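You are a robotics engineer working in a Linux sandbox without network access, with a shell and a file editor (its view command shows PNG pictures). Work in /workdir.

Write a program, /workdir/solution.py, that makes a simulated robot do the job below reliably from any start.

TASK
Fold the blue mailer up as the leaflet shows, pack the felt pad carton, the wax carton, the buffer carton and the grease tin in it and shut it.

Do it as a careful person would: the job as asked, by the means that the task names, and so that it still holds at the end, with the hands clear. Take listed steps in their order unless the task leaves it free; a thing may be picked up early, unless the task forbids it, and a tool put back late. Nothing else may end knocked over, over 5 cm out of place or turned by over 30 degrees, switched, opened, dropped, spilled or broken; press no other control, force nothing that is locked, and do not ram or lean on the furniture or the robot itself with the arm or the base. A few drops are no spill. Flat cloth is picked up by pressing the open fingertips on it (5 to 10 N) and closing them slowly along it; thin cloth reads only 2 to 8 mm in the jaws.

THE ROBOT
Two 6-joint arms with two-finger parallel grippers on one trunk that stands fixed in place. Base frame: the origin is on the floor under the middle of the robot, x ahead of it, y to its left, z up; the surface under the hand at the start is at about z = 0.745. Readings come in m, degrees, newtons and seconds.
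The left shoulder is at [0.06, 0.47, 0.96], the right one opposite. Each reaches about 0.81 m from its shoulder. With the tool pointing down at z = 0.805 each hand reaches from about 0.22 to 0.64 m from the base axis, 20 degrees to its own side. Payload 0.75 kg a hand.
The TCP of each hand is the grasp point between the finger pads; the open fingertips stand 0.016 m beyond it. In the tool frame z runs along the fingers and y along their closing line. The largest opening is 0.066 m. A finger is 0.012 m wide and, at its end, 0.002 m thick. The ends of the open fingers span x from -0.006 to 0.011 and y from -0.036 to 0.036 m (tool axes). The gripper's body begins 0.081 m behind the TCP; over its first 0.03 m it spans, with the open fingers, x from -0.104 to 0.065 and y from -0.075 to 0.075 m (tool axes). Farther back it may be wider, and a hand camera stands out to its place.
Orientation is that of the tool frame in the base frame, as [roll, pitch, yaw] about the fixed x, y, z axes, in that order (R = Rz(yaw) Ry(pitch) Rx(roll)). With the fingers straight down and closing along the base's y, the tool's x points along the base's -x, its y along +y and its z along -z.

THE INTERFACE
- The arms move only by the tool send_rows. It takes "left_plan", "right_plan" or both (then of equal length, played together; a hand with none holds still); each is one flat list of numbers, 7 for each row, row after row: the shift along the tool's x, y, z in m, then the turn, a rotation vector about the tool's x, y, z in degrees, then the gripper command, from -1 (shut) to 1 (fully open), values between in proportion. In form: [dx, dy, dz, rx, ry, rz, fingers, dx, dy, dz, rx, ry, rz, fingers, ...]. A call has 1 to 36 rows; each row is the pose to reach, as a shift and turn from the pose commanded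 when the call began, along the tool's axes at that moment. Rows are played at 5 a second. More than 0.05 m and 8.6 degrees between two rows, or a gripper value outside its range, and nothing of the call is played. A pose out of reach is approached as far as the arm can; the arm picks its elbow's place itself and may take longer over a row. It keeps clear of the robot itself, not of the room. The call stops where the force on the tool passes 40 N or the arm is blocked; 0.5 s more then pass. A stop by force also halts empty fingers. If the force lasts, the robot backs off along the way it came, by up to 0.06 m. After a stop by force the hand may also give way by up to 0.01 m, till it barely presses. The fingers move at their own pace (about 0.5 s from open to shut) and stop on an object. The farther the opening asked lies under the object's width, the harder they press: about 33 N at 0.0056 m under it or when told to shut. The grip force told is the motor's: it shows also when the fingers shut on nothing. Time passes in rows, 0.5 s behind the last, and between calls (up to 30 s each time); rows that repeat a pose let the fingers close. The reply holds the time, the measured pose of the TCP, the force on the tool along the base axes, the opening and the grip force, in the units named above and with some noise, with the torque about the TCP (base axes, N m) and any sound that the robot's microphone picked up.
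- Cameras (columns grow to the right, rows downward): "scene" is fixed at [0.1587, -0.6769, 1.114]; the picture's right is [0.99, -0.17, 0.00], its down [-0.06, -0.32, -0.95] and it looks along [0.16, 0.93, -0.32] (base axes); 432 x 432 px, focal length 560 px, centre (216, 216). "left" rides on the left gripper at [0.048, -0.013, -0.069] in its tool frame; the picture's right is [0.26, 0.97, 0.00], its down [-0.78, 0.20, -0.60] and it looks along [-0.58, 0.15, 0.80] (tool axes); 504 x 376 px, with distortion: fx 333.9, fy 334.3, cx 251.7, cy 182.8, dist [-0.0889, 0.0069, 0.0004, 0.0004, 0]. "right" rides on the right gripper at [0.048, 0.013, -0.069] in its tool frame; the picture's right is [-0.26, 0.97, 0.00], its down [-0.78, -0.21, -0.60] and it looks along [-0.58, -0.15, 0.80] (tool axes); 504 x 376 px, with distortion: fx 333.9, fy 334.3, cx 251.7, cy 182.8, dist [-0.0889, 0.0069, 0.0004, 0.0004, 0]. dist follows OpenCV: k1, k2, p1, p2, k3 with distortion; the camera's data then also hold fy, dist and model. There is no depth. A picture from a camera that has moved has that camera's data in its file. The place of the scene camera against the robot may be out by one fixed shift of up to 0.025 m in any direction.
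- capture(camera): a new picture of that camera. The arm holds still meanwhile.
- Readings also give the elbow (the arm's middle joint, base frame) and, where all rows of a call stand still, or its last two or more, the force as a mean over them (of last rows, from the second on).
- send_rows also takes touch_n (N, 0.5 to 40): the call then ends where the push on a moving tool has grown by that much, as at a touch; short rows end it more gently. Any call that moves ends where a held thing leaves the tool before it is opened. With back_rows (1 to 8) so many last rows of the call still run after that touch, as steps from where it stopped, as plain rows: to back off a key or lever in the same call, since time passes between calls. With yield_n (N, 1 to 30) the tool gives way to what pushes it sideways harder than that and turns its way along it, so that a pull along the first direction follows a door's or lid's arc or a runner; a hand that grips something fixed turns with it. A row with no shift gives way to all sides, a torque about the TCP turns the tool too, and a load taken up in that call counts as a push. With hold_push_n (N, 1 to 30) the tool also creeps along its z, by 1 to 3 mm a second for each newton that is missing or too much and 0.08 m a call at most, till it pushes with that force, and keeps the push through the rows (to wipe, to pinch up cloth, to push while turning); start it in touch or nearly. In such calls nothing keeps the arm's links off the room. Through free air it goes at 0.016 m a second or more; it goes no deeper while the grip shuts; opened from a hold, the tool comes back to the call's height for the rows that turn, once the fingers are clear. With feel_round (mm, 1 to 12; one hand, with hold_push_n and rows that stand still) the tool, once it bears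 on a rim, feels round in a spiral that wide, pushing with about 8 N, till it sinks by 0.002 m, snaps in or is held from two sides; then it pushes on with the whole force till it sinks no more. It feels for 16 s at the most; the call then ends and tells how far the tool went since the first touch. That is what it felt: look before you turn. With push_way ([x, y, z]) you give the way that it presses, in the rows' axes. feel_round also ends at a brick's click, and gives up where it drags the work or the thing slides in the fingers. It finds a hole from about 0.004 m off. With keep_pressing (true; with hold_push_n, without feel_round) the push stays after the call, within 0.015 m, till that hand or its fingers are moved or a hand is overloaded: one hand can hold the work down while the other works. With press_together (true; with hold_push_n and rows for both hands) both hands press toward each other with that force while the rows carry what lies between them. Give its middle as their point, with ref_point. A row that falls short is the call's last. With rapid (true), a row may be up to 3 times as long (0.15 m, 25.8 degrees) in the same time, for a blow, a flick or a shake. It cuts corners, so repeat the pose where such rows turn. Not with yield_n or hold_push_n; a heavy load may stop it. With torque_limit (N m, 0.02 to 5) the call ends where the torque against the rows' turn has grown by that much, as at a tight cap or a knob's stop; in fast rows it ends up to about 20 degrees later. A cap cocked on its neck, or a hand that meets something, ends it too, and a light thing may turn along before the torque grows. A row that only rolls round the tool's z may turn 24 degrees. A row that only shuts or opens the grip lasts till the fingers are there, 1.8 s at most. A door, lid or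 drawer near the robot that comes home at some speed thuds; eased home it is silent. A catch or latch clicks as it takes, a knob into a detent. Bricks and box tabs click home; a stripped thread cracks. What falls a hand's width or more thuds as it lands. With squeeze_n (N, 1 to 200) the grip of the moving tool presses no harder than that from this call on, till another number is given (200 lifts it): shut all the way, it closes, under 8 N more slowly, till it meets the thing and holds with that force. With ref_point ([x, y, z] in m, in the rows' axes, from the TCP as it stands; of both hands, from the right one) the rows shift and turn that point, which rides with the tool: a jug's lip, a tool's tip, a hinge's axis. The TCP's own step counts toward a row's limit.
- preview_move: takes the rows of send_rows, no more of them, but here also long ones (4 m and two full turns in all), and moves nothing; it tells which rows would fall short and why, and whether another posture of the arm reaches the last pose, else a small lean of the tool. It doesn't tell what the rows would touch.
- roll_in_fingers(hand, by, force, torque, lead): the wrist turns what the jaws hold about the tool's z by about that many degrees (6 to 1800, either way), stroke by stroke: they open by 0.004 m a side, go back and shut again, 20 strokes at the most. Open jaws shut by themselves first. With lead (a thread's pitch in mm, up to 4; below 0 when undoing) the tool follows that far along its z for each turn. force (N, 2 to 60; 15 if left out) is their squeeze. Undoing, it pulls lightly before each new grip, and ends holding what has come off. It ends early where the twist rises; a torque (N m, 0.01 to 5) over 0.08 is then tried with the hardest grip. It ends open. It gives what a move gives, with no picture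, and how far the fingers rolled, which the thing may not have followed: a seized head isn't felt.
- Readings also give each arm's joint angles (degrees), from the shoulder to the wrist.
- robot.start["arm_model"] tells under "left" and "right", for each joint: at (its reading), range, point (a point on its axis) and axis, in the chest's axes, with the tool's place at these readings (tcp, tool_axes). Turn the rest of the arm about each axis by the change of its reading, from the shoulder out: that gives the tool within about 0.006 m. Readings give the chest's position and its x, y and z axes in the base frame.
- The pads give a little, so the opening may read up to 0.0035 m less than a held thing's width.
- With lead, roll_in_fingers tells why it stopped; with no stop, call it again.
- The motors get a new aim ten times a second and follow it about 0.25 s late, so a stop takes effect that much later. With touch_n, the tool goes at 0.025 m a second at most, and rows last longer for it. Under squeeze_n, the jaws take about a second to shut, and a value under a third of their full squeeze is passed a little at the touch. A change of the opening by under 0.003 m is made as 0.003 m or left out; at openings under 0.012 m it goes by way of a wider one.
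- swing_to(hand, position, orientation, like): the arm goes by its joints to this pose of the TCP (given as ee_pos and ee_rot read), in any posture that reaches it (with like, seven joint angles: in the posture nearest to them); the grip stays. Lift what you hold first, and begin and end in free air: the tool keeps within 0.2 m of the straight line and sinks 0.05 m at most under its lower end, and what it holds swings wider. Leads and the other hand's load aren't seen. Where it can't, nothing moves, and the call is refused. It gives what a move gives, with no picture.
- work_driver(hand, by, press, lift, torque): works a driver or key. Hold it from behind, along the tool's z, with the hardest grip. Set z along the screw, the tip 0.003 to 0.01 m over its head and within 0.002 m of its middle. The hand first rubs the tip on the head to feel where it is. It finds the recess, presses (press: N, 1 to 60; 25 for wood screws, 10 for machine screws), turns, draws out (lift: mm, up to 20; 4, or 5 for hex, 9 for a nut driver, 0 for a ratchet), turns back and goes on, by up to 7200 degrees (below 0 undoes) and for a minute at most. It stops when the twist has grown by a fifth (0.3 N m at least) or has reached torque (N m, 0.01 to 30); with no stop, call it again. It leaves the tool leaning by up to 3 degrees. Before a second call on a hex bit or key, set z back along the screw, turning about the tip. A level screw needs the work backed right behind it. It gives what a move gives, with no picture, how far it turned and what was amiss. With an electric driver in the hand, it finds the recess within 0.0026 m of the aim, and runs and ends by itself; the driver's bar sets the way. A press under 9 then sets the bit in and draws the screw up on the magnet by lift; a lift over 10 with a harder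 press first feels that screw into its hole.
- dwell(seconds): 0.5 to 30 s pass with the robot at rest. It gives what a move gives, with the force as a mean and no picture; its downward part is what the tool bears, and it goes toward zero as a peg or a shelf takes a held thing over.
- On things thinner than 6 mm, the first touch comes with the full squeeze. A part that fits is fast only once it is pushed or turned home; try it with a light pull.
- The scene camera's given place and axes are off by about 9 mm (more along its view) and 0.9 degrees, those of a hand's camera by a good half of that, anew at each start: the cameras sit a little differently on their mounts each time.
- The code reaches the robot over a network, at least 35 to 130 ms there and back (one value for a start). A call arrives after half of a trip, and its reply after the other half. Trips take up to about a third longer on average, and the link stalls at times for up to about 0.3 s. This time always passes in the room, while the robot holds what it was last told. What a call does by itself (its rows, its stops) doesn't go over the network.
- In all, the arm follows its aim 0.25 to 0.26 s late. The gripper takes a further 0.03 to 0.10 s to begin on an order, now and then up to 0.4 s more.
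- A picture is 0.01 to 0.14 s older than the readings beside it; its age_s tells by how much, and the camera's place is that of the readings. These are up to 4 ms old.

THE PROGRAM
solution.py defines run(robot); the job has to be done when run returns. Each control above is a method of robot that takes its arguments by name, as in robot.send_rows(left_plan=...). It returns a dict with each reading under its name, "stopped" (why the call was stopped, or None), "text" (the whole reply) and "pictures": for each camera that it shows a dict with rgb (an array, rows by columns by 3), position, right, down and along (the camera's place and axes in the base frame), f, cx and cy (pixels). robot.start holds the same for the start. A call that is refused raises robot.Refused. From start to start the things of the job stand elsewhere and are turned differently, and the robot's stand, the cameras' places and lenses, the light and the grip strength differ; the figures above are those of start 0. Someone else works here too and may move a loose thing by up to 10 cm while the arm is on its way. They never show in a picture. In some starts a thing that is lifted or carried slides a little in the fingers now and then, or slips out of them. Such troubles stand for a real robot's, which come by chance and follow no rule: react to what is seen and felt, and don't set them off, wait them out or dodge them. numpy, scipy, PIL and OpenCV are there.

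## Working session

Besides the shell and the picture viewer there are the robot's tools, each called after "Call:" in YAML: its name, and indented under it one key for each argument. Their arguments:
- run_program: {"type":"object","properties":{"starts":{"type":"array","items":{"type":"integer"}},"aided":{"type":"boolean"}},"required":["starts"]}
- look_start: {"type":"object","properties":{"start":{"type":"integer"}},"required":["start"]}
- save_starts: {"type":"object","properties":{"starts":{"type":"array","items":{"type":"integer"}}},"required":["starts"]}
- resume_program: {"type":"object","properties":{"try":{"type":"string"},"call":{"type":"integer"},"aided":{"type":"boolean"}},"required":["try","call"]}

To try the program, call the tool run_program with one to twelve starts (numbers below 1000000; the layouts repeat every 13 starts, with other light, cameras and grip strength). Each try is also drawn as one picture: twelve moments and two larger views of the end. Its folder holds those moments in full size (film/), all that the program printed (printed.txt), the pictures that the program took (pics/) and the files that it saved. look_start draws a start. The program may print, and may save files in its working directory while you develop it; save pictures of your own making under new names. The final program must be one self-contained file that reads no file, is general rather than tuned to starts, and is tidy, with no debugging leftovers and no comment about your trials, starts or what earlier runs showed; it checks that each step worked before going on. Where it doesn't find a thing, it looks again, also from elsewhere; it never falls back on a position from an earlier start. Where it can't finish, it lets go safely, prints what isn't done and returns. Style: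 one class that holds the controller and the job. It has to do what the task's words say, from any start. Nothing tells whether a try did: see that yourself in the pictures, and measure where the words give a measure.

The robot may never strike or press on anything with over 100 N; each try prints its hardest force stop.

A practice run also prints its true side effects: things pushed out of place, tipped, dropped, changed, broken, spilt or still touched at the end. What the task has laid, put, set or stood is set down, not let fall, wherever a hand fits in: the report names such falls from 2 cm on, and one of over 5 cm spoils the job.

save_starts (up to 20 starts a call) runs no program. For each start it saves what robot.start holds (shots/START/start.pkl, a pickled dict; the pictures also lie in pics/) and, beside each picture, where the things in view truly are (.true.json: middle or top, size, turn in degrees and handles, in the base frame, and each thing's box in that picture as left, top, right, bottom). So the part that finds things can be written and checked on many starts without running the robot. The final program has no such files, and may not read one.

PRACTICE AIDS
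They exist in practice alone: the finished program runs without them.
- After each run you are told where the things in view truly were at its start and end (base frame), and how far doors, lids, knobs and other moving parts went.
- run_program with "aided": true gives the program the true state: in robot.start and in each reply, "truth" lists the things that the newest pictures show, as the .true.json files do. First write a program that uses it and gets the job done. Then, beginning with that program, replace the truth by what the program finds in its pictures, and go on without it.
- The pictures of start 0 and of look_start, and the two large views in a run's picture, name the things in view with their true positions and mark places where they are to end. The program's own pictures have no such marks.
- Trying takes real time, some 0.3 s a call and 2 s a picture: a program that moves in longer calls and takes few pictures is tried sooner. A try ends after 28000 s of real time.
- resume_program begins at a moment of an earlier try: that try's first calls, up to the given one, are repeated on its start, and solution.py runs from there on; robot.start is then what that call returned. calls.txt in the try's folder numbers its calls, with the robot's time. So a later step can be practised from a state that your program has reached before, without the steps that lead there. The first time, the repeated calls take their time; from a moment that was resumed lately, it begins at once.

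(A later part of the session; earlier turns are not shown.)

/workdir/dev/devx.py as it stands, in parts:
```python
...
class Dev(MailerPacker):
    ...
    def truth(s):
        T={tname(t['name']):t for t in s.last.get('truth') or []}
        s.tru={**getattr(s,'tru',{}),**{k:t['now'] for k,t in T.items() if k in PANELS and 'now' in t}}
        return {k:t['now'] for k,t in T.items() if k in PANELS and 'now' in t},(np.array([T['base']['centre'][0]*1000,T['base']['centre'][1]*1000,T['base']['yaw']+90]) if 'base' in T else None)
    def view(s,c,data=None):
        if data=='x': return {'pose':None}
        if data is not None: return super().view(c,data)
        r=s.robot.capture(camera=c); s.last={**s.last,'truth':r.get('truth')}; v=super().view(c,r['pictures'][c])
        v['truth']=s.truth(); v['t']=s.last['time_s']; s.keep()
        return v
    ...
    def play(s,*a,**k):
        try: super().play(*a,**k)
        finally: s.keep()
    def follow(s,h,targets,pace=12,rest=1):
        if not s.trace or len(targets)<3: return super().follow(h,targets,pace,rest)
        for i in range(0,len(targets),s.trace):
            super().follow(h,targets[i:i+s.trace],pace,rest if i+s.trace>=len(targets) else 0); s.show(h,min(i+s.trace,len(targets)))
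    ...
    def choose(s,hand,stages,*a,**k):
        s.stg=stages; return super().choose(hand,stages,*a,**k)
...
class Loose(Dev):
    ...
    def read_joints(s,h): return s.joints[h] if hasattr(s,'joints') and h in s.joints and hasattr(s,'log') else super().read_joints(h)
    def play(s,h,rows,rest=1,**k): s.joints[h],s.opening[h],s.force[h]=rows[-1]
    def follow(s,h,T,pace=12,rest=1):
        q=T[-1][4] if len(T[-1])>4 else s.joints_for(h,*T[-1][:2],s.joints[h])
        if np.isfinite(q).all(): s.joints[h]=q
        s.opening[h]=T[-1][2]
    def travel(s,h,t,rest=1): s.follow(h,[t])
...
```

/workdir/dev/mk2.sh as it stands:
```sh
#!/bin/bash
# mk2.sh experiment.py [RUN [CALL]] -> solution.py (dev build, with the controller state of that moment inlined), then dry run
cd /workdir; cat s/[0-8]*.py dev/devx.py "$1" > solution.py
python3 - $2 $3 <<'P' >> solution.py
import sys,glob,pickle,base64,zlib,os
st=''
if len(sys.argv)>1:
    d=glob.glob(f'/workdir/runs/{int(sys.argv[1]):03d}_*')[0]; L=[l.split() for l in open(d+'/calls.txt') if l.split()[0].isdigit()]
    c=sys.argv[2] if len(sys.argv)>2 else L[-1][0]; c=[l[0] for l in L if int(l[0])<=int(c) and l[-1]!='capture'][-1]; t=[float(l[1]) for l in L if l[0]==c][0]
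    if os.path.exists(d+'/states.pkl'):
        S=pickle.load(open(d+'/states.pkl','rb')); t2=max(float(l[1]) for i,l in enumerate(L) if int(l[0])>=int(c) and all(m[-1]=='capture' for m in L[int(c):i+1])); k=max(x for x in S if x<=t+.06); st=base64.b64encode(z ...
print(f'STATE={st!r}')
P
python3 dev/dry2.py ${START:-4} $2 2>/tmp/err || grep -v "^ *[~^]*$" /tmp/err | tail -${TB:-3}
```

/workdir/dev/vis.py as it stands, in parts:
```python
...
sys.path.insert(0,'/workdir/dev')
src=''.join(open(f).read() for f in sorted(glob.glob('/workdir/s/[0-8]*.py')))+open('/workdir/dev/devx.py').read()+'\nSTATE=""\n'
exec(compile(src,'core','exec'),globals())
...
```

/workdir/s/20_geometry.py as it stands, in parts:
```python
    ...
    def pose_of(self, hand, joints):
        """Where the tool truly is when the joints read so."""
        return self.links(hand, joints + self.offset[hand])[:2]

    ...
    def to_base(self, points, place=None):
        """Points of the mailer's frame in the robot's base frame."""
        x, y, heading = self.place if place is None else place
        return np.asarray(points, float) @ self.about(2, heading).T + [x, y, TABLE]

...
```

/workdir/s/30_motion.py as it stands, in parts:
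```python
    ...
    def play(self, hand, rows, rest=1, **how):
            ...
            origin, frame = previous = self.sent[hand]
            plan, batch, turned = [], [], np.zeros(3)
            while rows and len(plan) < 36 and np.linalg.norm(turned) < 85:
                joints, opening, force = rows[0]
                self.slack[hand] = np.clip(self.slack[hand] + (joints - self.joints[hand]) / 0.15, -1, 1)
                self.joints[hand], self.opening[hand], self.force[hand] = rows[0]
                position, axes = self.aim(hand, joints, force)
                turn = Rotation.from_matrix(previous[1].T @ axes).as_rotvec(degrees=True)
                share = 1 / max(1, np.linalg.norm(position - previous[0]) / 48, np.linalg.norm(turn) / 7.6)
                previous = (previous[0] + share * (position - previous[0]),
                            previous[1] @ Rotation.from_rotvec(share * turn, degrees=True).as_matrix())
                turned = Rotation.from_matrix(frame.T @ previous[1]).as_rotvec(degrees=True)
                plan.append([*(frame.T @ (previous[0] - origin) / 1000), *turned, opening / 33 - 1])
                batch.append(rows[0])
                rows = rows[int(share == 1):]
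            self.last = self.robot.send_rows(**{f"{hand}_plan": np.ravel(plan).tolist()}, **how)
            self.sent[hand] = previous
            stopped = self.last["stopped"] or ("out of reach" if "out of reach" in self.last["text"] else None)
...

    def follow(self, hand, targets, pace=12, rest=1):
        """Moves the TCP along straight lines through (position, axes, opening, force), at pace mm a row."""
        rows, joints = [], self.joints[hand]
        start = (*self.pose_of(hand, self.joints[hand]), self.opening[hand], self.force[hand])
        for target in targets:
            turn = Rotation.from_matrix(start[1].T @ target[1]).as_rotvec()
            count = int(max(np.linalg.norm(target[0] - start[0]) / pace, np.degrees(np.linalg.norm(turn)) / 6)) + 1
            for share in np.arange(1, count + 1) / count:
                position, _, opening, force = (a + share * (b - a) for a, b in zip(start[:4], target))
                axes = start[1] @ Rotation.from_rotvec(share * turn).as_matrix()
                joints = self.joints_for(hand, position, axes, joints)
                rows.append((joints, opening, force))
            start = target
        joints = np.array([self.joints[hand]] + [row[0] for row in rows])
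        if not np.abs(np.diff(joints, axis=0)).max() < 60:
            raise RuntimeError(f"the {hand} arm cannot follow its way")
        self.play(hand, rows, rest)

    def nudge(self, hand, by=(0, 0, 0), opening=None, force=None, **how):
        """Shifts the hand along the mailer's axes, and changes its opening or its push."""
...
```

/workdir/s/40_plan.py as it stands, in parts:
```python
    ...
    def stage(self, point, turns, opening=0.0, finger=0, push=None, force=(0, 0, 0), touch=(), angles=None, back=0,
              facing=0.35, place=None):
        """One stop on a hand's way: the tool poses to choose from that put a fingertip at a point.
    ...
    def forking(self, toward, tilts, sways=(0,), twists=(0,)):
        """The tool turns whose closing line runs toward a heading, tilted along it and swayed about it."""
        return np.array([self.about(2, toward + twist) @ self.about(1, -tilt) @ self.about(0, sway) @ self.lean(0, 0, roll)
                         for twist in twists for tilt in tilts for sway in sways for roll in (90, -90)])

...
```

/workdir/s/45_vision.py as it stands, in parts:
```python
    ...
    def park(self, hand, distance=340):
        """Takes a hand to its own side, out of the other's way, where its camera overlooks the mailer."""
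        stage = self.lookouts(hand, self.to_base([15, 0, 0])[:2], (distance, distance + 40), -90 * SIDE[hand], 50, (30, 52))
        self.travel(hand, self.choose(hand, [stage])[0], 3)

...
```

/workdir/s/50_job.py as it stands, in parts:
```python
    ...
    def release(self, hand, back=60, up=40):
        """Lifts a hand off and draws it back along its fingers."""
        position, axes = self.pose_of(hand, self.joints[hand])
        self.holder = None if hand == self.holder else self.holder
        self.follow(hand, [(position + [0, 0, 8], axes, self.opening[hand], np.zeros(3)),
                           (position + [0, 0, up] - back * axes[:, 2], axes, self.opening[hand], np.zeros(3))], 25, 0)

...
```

Call:
resume_program:
  try: "087_start6"
  call: 38
  aided: true

```text
start 6: the program ran to its end; ended at 175 s after 44 calls; force stops 0; side effects: none; picture: runs/091_start6/film.png
truly, at the start (base frame, m): blue mailer middle [0.36, 0.341, 0.746], turned -64.0 degrees; felt pad carton middle [0.549, -0.035, 0.763], turned -101.0 degrees; blue mailer inside top [0.364, 0.343, 0.748], turned -64.0 degrees; wax carton middle [0.483, -0.021, 0.763], turned -101.0 degrees; buffer carton middle [0.418, -0.008, 0.763], turned -101.0 degrees; grease tin middle [0.341, -0.036, 0.763], turned -101.0 degrees; spares board middle [0.453, -0.015, 0.749], turned -101.0 degrees; blue mailer right inner wall middle [0.453, 0.156, 0.746], turned to 0.0 degrees (shut 90.0, open 0.0); blue mailer right front ear middle [0.334, 0.186, 0.746], turned to -0.0 degrees (shut 90.0, open 0.0); blue mailer front wall middle [0.276, 0.3, 0.746], turned to 0.0 degrees (shut 90.0, open 0.0); blue mailer right wall top middle [0.437, 0.188, 0.746], turned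 to 0.0 degrees (shut 90.0, open 0.0); blue mailer back wall middle [0.444, 0.383, 0.746], turned to -0.0 degrees (shut 90.0, open 0.0); blue mailer left outer wall middle [0.299, 0.463, 0.746], turned to 0.0 degrees (shut 90.0, open 0.0); blue mailer right outer wall middle [0.421, 0.22, 0.746], turned to 0.0 degrees (shut 90.0, open 0.0); blue mailer left front ear middle [0.22, 0.414, 0.746], turned to -0.0 degrees (shut 90.0, open 0.0); blue mailer left back ear middle [0.386, 0.497, 0.746], turned to 0.0 degrees (shut 90.0, open 0.0)
truly, at the end (base frame, m): blue mailer middle [0.36, 0.341, 0.746], turned -64.0 degrees; felt pad carton middle [0.557, -0.018, 0.763], turned -105.0 degrees; blue mailer inside top [0.364, 0.343, 0.748], turned -64.0 degrees; wax carton middle [0.49, 0.0, 0.763], turned -106.0 degrees; buffer carton middle [0.426, 0.018, 0.763], turned -106.0 degrees; grease tin middle [0.347, -0.003, 0.763], turned -107.0 degrees; spares board middle [0.462, 0.009, 0.749], turned -106.0 degrees; blue mailer left inner wall middle [0.268, 0.527, 0.746], turned to 0.0 degrees (shut 90.0, open 0.0); blue mailer left wall top middle [0.283, 0.495, 0.746], turned to 0.0 degrees (shut 90.0, open 0.0); blue mailer left outer wall middle [0.299, 0.463, 0.746], turned to 0.0 degrees (shut 90.0, open 0.0); blue mailer right inner wall middle [0.453, 0.156, 0.746], turned to 0.0 degrees (shut 90.0, open 0.0); blue mailer left front ear middle [0.22, 0.414, 0.746], turned to -0.0 degrees (shut 90.0, open 0.0); blue mailer left back ear middle [0.386, 0.497, 0.746], turned to 0.0 degrees (shut 90.0, open 0.0); blue mailer right wall top middle [0.437, 0.188, 0.746], turned to 0.0 degrees (shut 90.0, open 0.0); blue mailer right front ear middle [0.334, 0.186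, 0.746], turned to -0.0 degrees (shut 90.0, open 0.0); blue mailer right outer wall middle [0.421, 0.22, 0.746], turned to 0.0 degrees (shut 90.0, open 0.0)
truly, parts that move: blue mailer right inner wall turns from 90 (shut) to 0 (open) degrees: 0 at the start, 0 to 0 on the way, 0 at the end; blue mailer right front ear turns from 90 (shut) to 0 (open) degrees: -0 at the start, -0 to -0 on the way, -0 at the end; blue mailer front wall turns from 90 (shut) to 0 (open) degrees: 0 at the start, 0 to 0 on the way, 0 at the end; blue mailer right wall top turns from 90 (shut) to 0 (open) degrees: 0 at the start, 0 to 0 on the way, 0 at the end; blue mailer back wall turns from 90 (shut) to 0 (open) degrees: -0 at the start, -0 to -0 on the way, -0 at the end; blue mailer left outer wall turns from 90 (shut) to 0 (open) degrees: 0 at the start, 0 to 0 on the way, 0 at the end; blue mailer right outer wall turns from 90 (shut) to 0 (open) degrees: 0 at the start, 0 to 0 on the way, 0 at the end; blue mailer left front ear turns from 90 (shut) to 0 (open) degrees: -0 at the start, -0 to -0 on the way, -0 at the end
3 20 1 hand [ 87. -15.   1.] board [ 8. -2.] F [-4. -3. 11.] [-12.  -2.   9.]
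3 20 -1 hand [-83.   9.  -1.] board [-14.   9.] F [ 2.  4. 13.] [8. 0. 7.]
10 20 1 hand [ 87. -18.   0.] board [ 66. -15.] F [ 1.  1. 12.] [-9. -1. 10.]
10 20 -1 hand [-91.  14.  -1.] board [-62.  25.] F [-1. -0. 12.] [9. 0. 6.]
30 20 1 hand [ 91. -28.   1.] board [ 79. -19.] F [-1. -2. 11.] [-10.  -5.  11.]
30 20 -1 hand [-90.  15.   1.] board [-72.  20.] F [-10.  -8.  15.] [8. 3. 9.]
20 26 1 hand [ 87. -22.   0.] board [ 76. -17.] F [ 0. -1. 17.] [-11.  -0.  16.]
20 26 -1 hand [-87.  20.   1.] board [-72.  22.] F [-12.  -9.  19.] [11.  2. 14.]
```

```bash
cd /workdir; cat dev/devx.py; cat dev/e36.py dev/e39.py dev/e40.py dev/e46.py
```

```text
import pickle,time,sys,copy,base64,zlib
KEEP=('offset','mount','balance','things','holder','home','steps','start_place','eye','bias','slack','force','opening','sent','joints','place','angles','obstacles')
ABBR={'front wall':'fw','back wall':'bw','lid':'lid','flap':'flap','base':'base'}
for sd in HANDS:
    for k,v in {'back ear':'be','front ear':'fe','wing':'w','outer wall':'ow','wall top':'wt','inner wall':'iw'}.items(): ABBR[sd+' '+k]=sd[0]+v
FULL={v:k for k,v in ABBR.items()}
def tname(n): return 'base' if n=='blue mailer' else n[12:].replace('lid wing','wing').replace('tuck ','') if n.startswith('blue mailer') else None
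CEN={'base':(0,0),'back wall':(94.1,0),'front wall':(-93.9,0),'lid':(186.5,0),'flap':(275.5,0)}
for sd,sg in SIDE.items():
    for k,v in {'back ear':(92.6,127.6),'front ear':(-92.6,127.6),'wing':(187,116.3),'outer wall':(0,135.9),'wall top':(0,171.7),'inner wall':(0,207.1)}.items(): CEN[sd+' '+k]=(v[0],sg*v[1])
class Dev(MailerPacker):
    def __init__(s,robot):
        if STATE: pics=robot.start.get('pictures'); robot.start['pictures']={h:'x' for h in HANDS}
        super().__init__(robot)
        if STATE: robot.start['pictures']=pics
        s.caps=[]; s.seen={}; s.fake=type(robot).__name__=='Fake'; np.set_printoptions(suppress=True,linewidth=200)
        s.states={}; s.trace=False; s.obs=[]
        if s.fake: robot.owner=s
        if STATE: s.__dict__.update(pickle.loads(zlib.decompress(base64.b64decode(STATE)))); s.keep()
        if STATE and s.fake:
            robot.q={h:s.joints[h] for h in HANDS}; robot.c={h:[s.sent[h][0]/1000,s.sent[h][1]] for h in HANDS}; robot.g={h:s.opening[h]/33-1 for h in HANDS}; s.last=robot.rep()
    def truth(s):
        T={tname(t['name']):t for t in s.last.get('truth') or []}
        s.tru={**getattr(s,'tru',{}),**{k:t['now'] for k,t in T.items() if k in PANELS and 'now' in t}}
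        return {k:t['now'] for k,t in T.items() if k in PANELS and 'now' in t},(np.array([T['base']['centre'][0]*1000,T['base']['centre'][1]*1000,T['base']['yaw']+90]) if 'base' in T else None)
    def view(s,c,data=None):
        if data=='x': return {'pose':None}
        if data is not None: return super().view(c,data)
        r=s.robot.capture(camera=c); s.last={**s.last,'truth':r.get('truth')}; v=super().view(c,r['pictures'][c])
        v['truth']=s.truth(); v['t']=s.last['time_s']; s.keep()
        return v
    def observe(s,views,hinges=()):
        if s.fake: return True
        rec=dict(views=[{**{k:x for k,x in v.items() if k!='rays'},'rgb':cv2.imencode('.png',v['rgb'].clip(0,255).astype(np.uint8))[1]} for v in views],hinges=hinges,place=s.place.copy(),angles=dict(s.angles),offset=copy.deepcopy(s.offset),mount=copy.deepcopy(s.mount))
        ok=super().observe(views,hinges); A={}; P=None
        for v in views: A.update(v['truth'][0]); P=v['truth'][1] if v['truth'][1] is not None else P
        rec.update(true=A,trueplace=P,outplace=s.place.copy(),out=dict(s.angles)); s.obs.append(rec); s.keep()
        print('@%.0f obs%d'%(s.last['time_s'],len(s.obs)-1),'%.2f'%s.discord(s.mailer_misfit(views)),'%.0f,%.0f,%.0f'%tuple(s.place),'' if P is None else 'e%.0f,%.0f,%.0f'%tuple(s.place-P),*['%s=%.0f'%(ABBR[k],a)+('(%.0f)'%A[k] if k in A and abs(A[k]-a)>2.5 else '' if k in A else '?') for k,a in s.angles.items() if k in hinges or abs(A.get(k,a)-a)>4 or abs(a-rec['angles'][k])>4])
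        return ok
    def keep(s): s.states[s.last['time_s']]=copy.deepcopy({k:getattr(s,k) for k in KEEP if hasattr(s,k)})
    def play(s,*a,**k):
        try: super().play(*a,**k)
        finally: s.keep()
    def follow(s,h,targets,pace=12,rest=1):
        if not s.trace or len(targets)<3: return super().follow(h,targets,pace,rest)
        for i in range(0,len(targets),s.trace):
            super().follow(h,targets[i:i+s.trace],pace,rest if i+s.trace>=len(targets) else 0); s.show(h,min(i+s.trace,len(targets)))
    def cal4(s):
        s.offset={'left':np.array([0.68,0.65,-0.65,-3.04,1.9,-1.74]),'right':np.array([2.5,1.68,-1.55,-7.36,0.78,-2.97])}
    def at(s,x,y,hd,**A): s.place=np.array([x,y,hd],float); s.angles.update({FULL[k]:v for k,v in A.items()})
    def rehome(s,dz=8):
        for h in HANDS:
            p,R=s.pose_of(h,s.read_joints(h)); q=s.joints_for(h,p+[0,0,dz],R,s.read_joints(h)); p,R=s.aim(h,q,np.zeros(3))
            s.opening[h]=min(66,s.last[h+'_width']*1000)
            s.last=s.robot.swing_to(hand=h,position=(p/1000).tolist(),orientation=Rotation.from_matrix(R).as_euler('xyz',degrees=True).tolist(),like=np.insert(q,2,0).tolist()); s.sent[h]=(p,R); s.joints[h]=q
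    def cap(s,c,tag=''):
        r=s.robot.capture(camera=c); s.caps.append(dict(cam=c,tag=tag,pic=r['pictures'][c],truth=r.get('truth'),read={k:v for k,v in s.last.items() if k not in('pictures','truth','arm_model')},place=s.place.copy(),angles=dict(s.angles))); s.last={**s.last,'truth':r.get('truth')}; s.keep(); return r
    def sync(s,pose=True):
        T={tname(t['name']):t for t in s.last.get('truth') or []}; T={k:t for k,t in T.items() if k in PANELS}
        for k,t in T.items():
            if 'now' in t: s.angles[k]=t['now']
        def known(k): return k=='base' or (k in T and known(PANELS[k][0]))
        F=s.fold(s.angles); K=[k for k in T if known(k) and (k=='base' or T[k]['centre'][2]<.80)]
        if len(K)<3 or not pose: return
        A=np.array([F[k][0]@[*CEN[k],1.5]+F[k][1] for k in K])[:,:2]; B=np.array([T[k]['centre'][:2] for k in K])*1000; a=A-A.mean(0); b=B-B.mean(0)
        hd=np.degrees(np.arctan2((a[:,0]*b[:,1]-a[:,1]*b[:,0]).sum(),(a*b).sum())); s.place=np.array([*(B.mean(0)-s.about(2,hd)[:2,:2]@A.mean(0)),hd])
    def ang(s):
        o=''
        for t in s.last.get('truth') or []:
            k=tname(t['name'])
            if k=='base' and s.seen.get('M')!=(t['centre'],t['yaw'],t['tilt']): s.seen['M']=(t['centre'],t['yaw'],t['tilt']); o+=' M%d,%d,%g'%(t['centre'][0]*1000,t['centre'][1]*1000,t['yaw']+90)+(' t%g'%t['tilt'] if t['tilt'] else '')
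            if k in ABBR and 'now' in t and abs(t['now']-s.seen.get(k,0))>1: s.seen[k]=t['now']; o+=' %s=%.0f'%(ABBR[k],t['now'])
        return o
    def show(s,h,tag=''):
        if s.fake: return
        e=(s.pose_of(h,s.read_joints(h))[0]-s.pose_of(h,s.joints[h])[0])@s.about(2,s.place[2]); f=lambda v:','.join('%.0f'%x for x in v)
        print(*(['@%.1f'%s.last['time_s']] if isinstance(tag,str) else []),tag,h[0],f(s.fingertip(h)),'e',f(e),'F',f(np.array(s.last.get(h+'_mean force',s.last[h+'_force']))@s.about(2,s.place[2])),'w%.1f'%(s.last[h+'_width']*1000),s.ang(),*[l for l in s.last['text'].split('\n') if 'sound' in l.lower() or 'click' in l or 'heard' in l])
    def choose(s,hand,stages,*a,**k):
        s.stg=stages; return super().choose(hand,stages,*a,**k)
    def worst(s,hand,stop,stage):
        other=HANDS[hand=='left']; C={**s.obstacles,other:s.hand_cloud(*s.pose_of(other,s.joints[other]),s.opening[other])}
        for n,(R,t) in s.fold({**s.angles,**(stage['angles'] or {})}).items():
            p=s.panel_points[n]@R.T+t; C[ABBR[n]]=s.to_base(p[p[:,2]>6])
        o=[]
        for n,p in C.items():
            if len(p):
                l=(p-stop[0])@stop[1]; f,b=s.hand_distance(*l.T,stop[2]); o+=[(b.min(),n+':b%s'%np.round(l[b.argmin()]).astype(int))]+([] if FULL.get(n,n) in stage['touch'] else [(f.min()+5,n+':f')])
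        return ' '.join('%s %.0f'%(n,g) for g,n in sorted(o)[:2])
    def note(s,hand,way,gaps,cost):
        if not s.fake: return
        def d(R):
            R=s.about(2,-s.place[2])@R; az=np.degrees(np.arctan2(R[1,2],R[0,2])); t=np.degrees(np.arccos(min(1,-R[2,2]))); M=s.lean(az,t,0).T@R
            return '%.0f/%.0f/%.0f'%(az,t,-np.degrees(np.arctan2(M[1,0],M[0,0])))
        print(sys._getframe(3).f_code.co_name,hand[0],'q5 %.0f'%way[0][4][4],'cost %.0f'%cost,'gap',*['%.0f'%min(g,40) for g in gaps],'|',*[d(way[i][1]) for i in sorted({0,len(way)//3,2*len(way)//3,len(way)-1})],*([s.worst(hand,way[np.argmin(gaps)],s.stg[np.argmin(gaps)])] if min(gaps)<10 else []))
def run(robot):
    s=Dev(robot)
    try: exp(s)
    except RuntimeError as e:
        print('ERR',e); s.cap('scene'); print(s.ang())
        if s.fake: raise
    finally: pickle.dump(s.obs,open('obs.pkl','wb')); pickle.dump(s.states,open('states.pkl','wb')); pickle.dump(s.caps,open('caps.pkl','wb')); pickle.dump([({}, {k:v for k,v in s.last.items() if k!='pictures'})],open('log.pkl','wb'))
def explain(s,hand,stage):
    J=s.joints_for(hand,stage['position'],stage['axes'],1)
    for i,q in enumerate(J):
        R=s.about(2,-s.place[2])@stage['axes'][i]
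        print('f',np.round(R[:,2],2),'cam',np.round(R[:,0],2),'q',np.round(q),s.worst(hand,(stage['position'][i],stage['axes'][i],stage['opening']),stage))
class Loose(Dev):
    """Plans only: hands jump to their targets."""
    def read_joints(s,h): return s.joints[h] if hasattr(s,'joints') and h in s.joints and hasattr(s,'log') else super().read_joints(h)
    def play(s,h,rows,rest=1,**k): s.joints[h],s.opening[h],s.force[h]=rows[-1]
    def follow(s,h,T,pace=12,rest=1):
        q=T[-1][4] if len(T[-1])>4 else s.joints_for(h,*T[-1][:2],s.joints[h])
        if np.isfinite(q).all(): s.joints[h]=q
        s.opening[h]=T[-1][2]
    def travel(s,h,t,rest=1): s.follow(h,[t])
    def note(s,hand,way,gaps,cost):
        if s.loud: super().note(hand,way,gaps,cost)
        s.log.append((sys._getframe(2).f_code.co_name if sys._getframe(2).f_code.co_name!='choose' else sys._getframe(3).f_code.co_name,cost,min(gaps)))
    def score(s,f,loud=False):
        s.log=[]; s.loud=loud
        try: f()
        except RuntimeError as e: s.log.append(('X',999,-99))
        return ' '.join('%s:%.0f/%.0f'%(n[:4],c,g) for n,c,g in s.log if n!='park')
def exp(s):
    s.cap('scene'); s.sync(); print(s.ang()); h="right"
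    if s.fake: s.angles["back wall"]=84
    s.lift_side(h); s.sync()
    s.drag('left',(445,65,-20)); s.cap('scene'); s.sync(); s.show('left','drag')
    s.trace=1
    s.crease_side(h); s.cap('scene'); s.show(h,'creased'); s.trace=2
    s.roll_side(h); s.cap('left'); s.show(h,'pinch')
    if s.click_side(h): return
    s.grip('left',44); s.release('left',50,10); s.cap('scene'); s.sync(); print(s.ang())
    s.clamp_ear('left'); s.cap('scene'); s.click_side(h)
def exp(s):
    h="right"; s.cap('left'); s.show(h,'start')
    s.nudge('left',force=(0,0,-6)); s.show(h,'holder 6')
    for sq in (14,9):
        s.grip(h,0,4,sq); s.show(h,'sq%d'%sq)
        for by,press in ((5,3),(-5,6),(-5,8),(5,3)):
            s.rock(h,-SIDE[h]*by,press); s.show(h,'rock%d'%by)
    s.cap('left'); s.cap('scene'); s.show(h,'end')
def exp(s):
    s.clamp_side('left'); s.fold_flap('right'); s.cap('scene'); s.show('right','flap'); s.sync()
    s.fold_wing('right'); s.cap('scene'); s.show('right','wing')
    s.grip('left',40); s.release('left',60,10); s.cap('scene'); s.sync(); s.clamp_side('right')
    s.angles['left wing']=-4; s.fold_wing('left'); s.cap('scene'); s.show('left','wing')
    s.grip('right',40); s.release('right',90,0); s.cap('scene'); s.sync(); print(s.ang())
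    s.press_ridge('left'); s.cap('left'); s.show('left','ridge'); s.trace=1; s.shut_lid('right'); s.cap('scene')
    for h in HANDS: s.release(h)
    s.cap('scene'); print(s.ang())
def exp(s):
    if s.fake: s.seek_blank=lambda:s.at(360,341,26); s.calibrate=lambda n:True; s.survey_goods=lambda n:s.mark('board',s.things.get('board',np.array([453,-15,-11.])),*BOARD)
    sg=s.survey_goods
    def survey_goods(n):
        sg(n); T={t['name']:t for t in s.last.get('truth') or []}
        print('@%.0f goods'%s.last['time_s'],s.things['board'].round(),*[(s.things[k][:2]-np.array(T[k.replace('board','spares board')]['centre'][:2])*1000).round() for k in s.things if k.replace('board','spares board') in T])
    s.survey_goods=survey_goods
    s.lay_out(); s.survey()
    s.pin_base('right','back'); s.survey()
    s.pry_ear('left','back',6); s.survey('left back ear','back wall')
    print(list(s.robot.capture(camera='scene'))[:8])
```

```bash
cd /workdir
python3 - <<'P'
import re
p='/workdir/s/30_motion.py'; t=open(p).read()
t=t.replace("""                share = 1 / max(1, np.linalg.norm(position - previous[0]) / 48, np.linalg.norm(turn) / 7.6)
""","""                length = max(np.linalg.norm(position - previous[0]) / 48, np.linalg.norm(turn) / 7.6)
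                share = 1 / max(1, length / (3 if how.get("rapid") else 1))
""")
t=t.replace("def follow(self, hand, targets, pace=12, rest=1):","def follow(self, hand, targets, pace=12, rest=1, rapid=False):")
t=t.replace("count = int(max(np.linalg.norm(target[0] - start[0]) / pace, np.degrees(np.linalg.norm(turn)) / 6)) + 1","count = 1 + int(max(np.linalg.norm(target[0] - start[0]) / pace,\n                                np.degrees(np.linalg.norm(turn)) / (18 if rapid else 6)))")
t=t.replace("""        self.play(hand, rows, rest)

    def nudge""","""        self.play(hand, rows, rest, rapid=rapid)

    def nudge""")
open(p,'w').write(t)
p='/workdir/dev/devx.py'; t=open(p).read()
t=t.replace("def follow(s,h,targets,pace=12,rest=1):","def follow(s,h,targets,pace=12,rest=1,rapid=False):").replace("return super().follow(h,targets,pace,rest)","return super().follow(h,targets,pace,rest,rapid)").replace("def follow(s,h,T,pace=12,rest=1):","def follow(s,h,T,pace=12,rest=1,rapid=False):")
open(p,'w').write(t)
P
cat > dev/e48.py <<'E'
def exp(s):
    def T():
        s.view('scene'); P=s.truth()[1]
        return s.place.copy() if P is None or s.fake else P
    s.release('right'); s.park('right',400)
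    h='left'
    for spot,op,press,rot,dy,rapid in (((50,136,90),56,16,-17,0,True),((50,136,90),56,16,17,0,False),((0,171,0),66,16,-17,0,True),((94,100,0),56,16,17,0,True),((0,0,0),66,16,-17,0,True),((50,136,90),56,16,17,60,True),((50,136,90),56,16,-17,-60,True),((50,136,90),56,10,-17,0,True)):
        p=T(); s.place=p.copy(); g=p+[0,dy,rot]; c=s.to_base([*spot[:2],0],p); g[:2]+=(c-s.to_base([*spot[:2],0],g))[:2]+[0,dy]
        R=s.forking(spot[2],[0],[0])
        st=[s.stage(np.array([*spot[:2],3.+up]),R,op,0,np.array([0,0,-1.]),(0,0,-f),None,place=q) for q,up,f in ((p,40,0),(p,6,0),(p,0,press),(g,0,press),(g,2,0),(g,40,0))]
        way=s.choose(h,st,rigid=True); s.travel(h,way[0]); s.follow(h,way[1:2]); s.follow(h,way[2:3],pace=5,rest=2)
        a=s.pose_of(h,s.read_joints(h))[0]; s.follow(h,way[3:4],pace=40,rest=1,rapid=rapid); b=s.pose_of(h,s.read_joints(h))[0]; s.follow(h,way[4:]); q=T()
        print(spot,op,press,rapid,'hand',(b-a).round(),'want',(g-p).round(),'got',(q-p).round())
E
START=12 dev/mk2.sh dev/e48.py 087_start12 2>&1 | tail -5; tail -3 runs/087_start12/calls.txt
```

```text
  File "<stdin>", line 4, in <module>
ValueError: invalid literal for int() with base 10: '087_start12'
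  File "/workdir/dev/dry2.py", line 7, in __init__
    if len(sys.argv)>2: s.start.update(pickle.load(open(glob.glob(f'/workdir/runs/{int(sys.argv[2]):03d}_*/log.pkl')[0],'rb'))[-1][1])
ValueError: invalid literal for int() with base 10: '087_start12'
165 327.2 s capture
166 327.3 s capture
167 328.1 s capture
```

```bash
cd /workdir; cat dev/dry2.py; python3 - <<'P'
p='/workdir/dev/mk2.sh'; t=open(p).read()
t=t.replace("glob.glob(f'/workdir/runs/{int(sys.argv[1]):03d}_*')[0]","glob.glob(f'/workdir/runs/{sys.argv[1]}' if '_' in sys.argv[1] else f'/workdir/runs/{int(sys.argv[1]):03d}_*')[0]")
open(p,'w').write(t)
p='/workdir/dev/dry2.py'; t=open(p).read()
t=t.replace("glob.glob(f'/workdir/runs/{int(sys.argv[2]):03d}_*/log.pkl')[0]","glob.glob(f'/workdir/runs/{sys.argv[2]}/log.pkl' if '_' in sys.argv[2] else f'/workdir/runs/{int(sys.argv[2]):03d}_*/log.pkl')[0]")
open(p,'w').write(t)
P
START=12 dev/mk2.sh dev/e48.py 087_start12 2>&1 | tail -25
```

```text
import sys,pickle,runpy,os,glob,time; sys.path.insert(0,'/workdir/dev')
from kin import *
class Fake:
    class Refused(Exception): pass
    def __init__(s,n):
        s.start=pickle.load(open(f'/workdir/shots/{n}/start.pkl','rb'))
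        if len(sys.argv)>2: s.start.update(pickle.load(open(glob.glob(f'/workdir/runs/{int(sys.argv[2]):03d}_*/log.pkl')[0],'rb'))[-1][1])
        s.start['truth']=None; s.s=dict(s.start); s.c={h:[np.array(s.s[h+'_ee_pos']),RPY(s.s[h+'_ee_rot'])] for h in SH}; s.g={h:s.s[h+'_width']/.033-1 for h in SH}; s.rows=0
    def rep(s):
        for h in SH: s.s[h+'_ee_pos']=list(s.c[h][0]); s.s[h+'_ee_rot']=list(toRPY(s.c[h][1])); s.s[h+'_width']=(s.g[h]+1)*.033
        if hasattr(s,'owner'):
            for h in SH: s.s[h+'_joint angles']=list(np.insert(s.owner.joints[h],2,0))
        return dict(s.s,stopped=None,text='')
    def swing_to(s,hand,position,orientation,like=None): s.c[hand]=[np.array(position),RPY(orientation)]; return s.rep()
    def send_rows(s,left_plan=None,right_plan=None,**k):
        for h,pl in (('left',left_plan),('right',right_plan)):
            if pl is None: continue
            a=np.array(pl).reshape(-1,7); assert len(a)<=36 and np.isfinite(a).all(); b=np.vstack([np.zeros(7),a]); assert np.linalg.norm(np.diff(b[:,:3],axis=0),axis=1).max()<=.05
            r=Rot.from_rotvec(b[:,3:6],degrees=True); assert np.degrees((r[:-1].inv()*r[1:]).magnitude()).max()<8.6; assert abs(a[:,6]).max()<=1
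            s.dv=max(getattr(s,'dv',0),np.linalg.norm(np.diff(b[:,3:6],axis=0),axis=1).max())
            p,R=s.c[h]; s.c[h]=[p+R@a[-1,:3],R@Rot.from_rotvec(a[-1,3:6],degrees=True).as_matrix()]; s.g[h]=a[-1,6]; s.rows+=len(a)+2.5
        return s.rep()
    def capture(s,camera): return {**s.rep(),'pictures':s.start['pictures']}
    def dwell(s,seconds): return s.rep()
if __name__=='__main__':
    os.chdir('/tmp'); t=time.time(); f=Fake(int(sys.argv[1])); runpy.run_path('/workdir/solution.py')['run'](f)
    print('dry ok: robot %.0f s, cpu %.1f s, max rotvec step %.1f'%(f.rows/5,time.time()-t,getattr(f,'dv',0)))
state at 327.1 for 087_start12 call 164 time 327.1
park r q5 31 cost 0 gap 40 | 42/45/-48
exp l q5 44 cost 3 gap 40 40 40 40 40 40 | 0/0/180 0/0/180 0/0/163 0/0/163
  File "/workdir/dev/dry2.py", line 19, in send_rows
    r=Rot.from_rotvec(b[:,3:6],degrees=True); assert np.degrees((r[:-1].inv()*r[1:]).magnitude()).max()<8.6; assert abs(a[:,6]).max()<=1
AssertionError
```

```bash
cd /workdir; sed -i "s/.max()<=.05$/.max()<=.05*(3 if k.get('rapid') else 1)/; s/.max()<8.6;/.max()<8.6*(3 if k.get('rapid') else 1);/" dev/dry2.py; START=12 dev/mk2.sh dev/e48.py 087_start12 2>&1 | tail -25
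```

```text
state at 327.1 for 087_start12 call 164 time 327.1
park r q5 31 cost 0 gap 40 | 42/45/-48
exp l q5 44 cost 3 gap 40 40 40 40 40 40 | 0/0/180 0/0/180 0/0/163 0/0/163
(50, 136, 90) 56 16 True hand [ 2. -1.  1.] want [-42.   6. -17.] got [0. 0. 0.]
exp l q5 44 cost 2 gap 40 40 40 40 40 40 | 0/0/180 0/0/180 0/0/-163 0/0/-163
(50, 136, 90) 56 16 False hand [0. 1. 1.] want [42.  7. 17.] got [0. 0. 0.]
exp l q5 38 cost 3 gap 40 40 40 40 40 40 | 0/0/-90 0/0/-90 0/0/-107 0/0/-107
(0, 171, 0) 66 16 True hand [ 3. -0.  1.] want [-49. -11. -17.] got [0. 0. 0.]
exp l q5 50 cost 2 gap 40 40 40 40 40 40 | 0/0/-90 0/0/-90 0/0/-73 0/0/-73
(94, 100, 0) 56 16 True hand [-0. -1.  1.] want [ 39. -10.  17.] got [0. 0. 0.]
exp l q5 52 cost 2 gap 40 40 40 40 40 40 | 0/0/-90 0/0/-90 0/0/-107 0/0/-107
(0, 0, 0) 66 16 True hand [ 3. -1.  1.] want [  0.   0. -17.] got [0. 0. 0.]
exp l q5 44 cost 3 gap 40 40 40 40 40 40 | 0/0/180 0/0/180 0/0/-163 0/0/-163
(50, 136, 90) 56 16 True hand [ 2. 58.  7.] want [42. 67. 17.] got [0. 0. 0.]
exp l q5 44 cost 2 gap 40 40 40 40 40 40 | 0/0/180 0/0/180 0/0/163 0/0/163
(50, 136, 90) 56 16 True hand [  6. -61.   1.] want [-42. -54. -17.] got [0. 0. 0.]
exp l q5 44 cost 2 gap 40 40 40 40 40 40 | 0/0/180 0/0/180 0/0/163 0/0/163
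(50, 136, 90) 56 10 True hand [ 1. -2.  1.] want [-42.   6. -17.] got [0. 0. 0.]
dry ok: robot 64 s, cpu 0.9 s, max rotvec step 17.5
```

Call:
resume_program:
  try: "087_start12"
  call: 164
  aided: true

```text
start 12: the program ran to its end; ended at 395 s after 58 calls; force stops 0; side effects: spares kit was pushed out of place; picture: runs/092_start12/film.png
truly, at the start (base frame, m): blue mailer middle [0.431, 0.313, 0.746], turned -71.0 degrees; felt pad carton middle [0.464, -0.048, 0.763], turned 46.0 degrees; blue mailer inside top [0.435, 0.315, 0.748], turned -71.0 degrees; wax carton middle [0.513, -0.095, 0.763], turned 46.0 degrees; buffer carton middle [0.56, -0.141, 0.763], turned 46.0 degrees; grease tin middle [0.64, -0.159, 0.763], turned 46.0 degrees; blue mailer right front ear middle [0.385, 0.163, 0.746], turned to -0.0 degrees (shut 90.0, open 0.0); blue mailer front wall middle [0.342, 0.283, 0.746], turned to 0.0 degrees (shut 90.0, open 0.0); blue mailer right outer wall middle [0.475, 0.185, 0.746], turned to 0.0 degrees (shut 90.0, open 0.0); blue mailer right wall top middle [0.487, 0.151, 0.746], turned to 0.0 degrees (shut 90.0, open 0.0); blue mailer right inner wall middle [0.499, 0.117, 0.746], turned to 0.0 degrees (shut 90.0, open 0.0); blue mailer left front ear middle [0.302, 0.404, 0.746], turned to -0.0 degrees (shut 90.0, open 0.0); blue mailer right back ear middle [0.56, 0.223, 0.746], turned to 0.0 degrees (shut 90.0, open 0.0); blue mailer back wall middle [0.52, 0.344, 0.746], turned to -0.0 degrees (shut 90.0, open 0.0); blue mailer left outer wall middle [0.387, 0.442, 0.746], turned to 0.0 degrees (shut 90.0, open 0.0)
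truly, at the end (base frame, m): blue mailer middle [0.349, 0.187, 0.747], turned -85.0 degrees; felt pad carton middle [0.451, -0.137, 0.763], turned 52.0 degrees; blue mailer inside top [0.353, 0.187, 0.748], turned -85.0 degrees; wax carton middle [0.505, -0.179, 0.763], turned 52.0 degrees; blue mailer left back ear middle [0.429, 0.322, 0.751], turned to 9.3 degrees (shut 90.0, open 0.0); blue mailer left outer wall middle [0.336, 0.322, 0.747], turned to 0.0 degrees (shut 90.0, open 0.0); blue mailer left wall top middle [0.333, 0.358, 0.747], turned to -0.1 degrees (shut 90.0, open 0.0); blue mailer left inner wall middle [0.329, 0.393, 0.747], turned to 0.1 degrees (shut 90.0, open 0.0); blue mailer left lid wing middle [0.524, 0.32, 0.747], turned to 0.1 degrees (shut 90.0, open 0.0); blue mailer left front ear middle [0.245, 0.305, 0.747], turned to 0.0 degrees (shut 90.0, open 0.0); blue mailer back wall middle [0.443, 0.196, 0.747], turned to 0.0 degrees (shut 90.0, open 0.0); blue mailer lid middle [0.535, 0.205, 0.747], turned to -0.0 degrees (shut 90.0, open 0.0); blue mailer front wall middle [0.256, 0.178, 0.747], turned to 0.0 degrees (shut 90.0, open 0.0); blue mailer right wall top middle [0.365, 0.016, 0.747], turned to -0.0 degrees (shut 90.0, open 0.0); blue mailer right back ear middle [0.453, 0.069, 0.747], turned to 0.0 degrees (shut 90.0, open 0.0); blue mailer right inner wall middle [0.369, -0.019, 0.747], turned to 0.0 degrees (shut 90.0, open 0.0)
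truly, parts that move: blue mailer right front ear turns from 90 (shut) to 0 (open) degrees: -0 at the start, -0 to -0 on the way, 0 at the end; blue mailer front wall turns from 90 (shut) to 0 (open) degrees: 0 at the start, 0 to 0 on the way, 0 at the end; blue mailer right outer wall turns from 90 (shut) to 0 (open) degrees: 0 at the start, 0 to 0 on the way, -0 at the end; blue mailer right wall top turns from 90 (shut) to 0 (open) degrees: 0 at the start, 0 to 0 on the way, -0 at the end; blue mailer right inner wall turns from 90 (shut) to 0 (open) degrees: 0 at the start, 0 to 0 on the way, 0 at the end; blue mailer left front ear turns from 90 (shut) to 0 (open) degrees: -0 at the start, -0 to -0 on the way, 0 at the end; blue mailer right back ear turns from 90 (shut) to 0 (open) degrees: 0 at the start, 0 to 0 on the way, 0 at the end; blue mailer back wall turns from 90 (shut) to 0 (open) degrees: -0 at the start, -0 to -0 on the way, 0 at the end
(50, 136, 90) 56 16 True hand [ 1.  0. -0.] want [-43.   5. -17.] got [-24.   0.  -9.]
(50, 136, 90) 56 16 False hand [-6. -4.  0.] want [43.  1. 17.] got [ 5. -1.  1.]
(0, 171, 0) 66 16 True hand [1. 8. 0.] want [-50.  -5. -17.] got [-2. -2. -1.]
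(94, 100, 0) 56 16 True hand [-0. -4.  0.] want [ 38. -15.  17.] got [21. -9. 10.]
(0, 0, 0) 66 16 True hand [ 3.  5. -0.] want [  0.   0. -17.] got [ 2. -3.  0.]
(50, 136, 90) 56 16 True hand [ 0. 49.  1.] want [42. 68. 17.] got [ 6. 45.  3.]
(50, 136, 90) 56 16 True hand [  6. -50.  -0.] want [-43. -58. -17.] got [-28. -52. -13.]
(50, 136, 90) 56 10 True hand [ 1.  0. -0.] want [-41.  12. -17.] got [-20.   3.  -8.]
```

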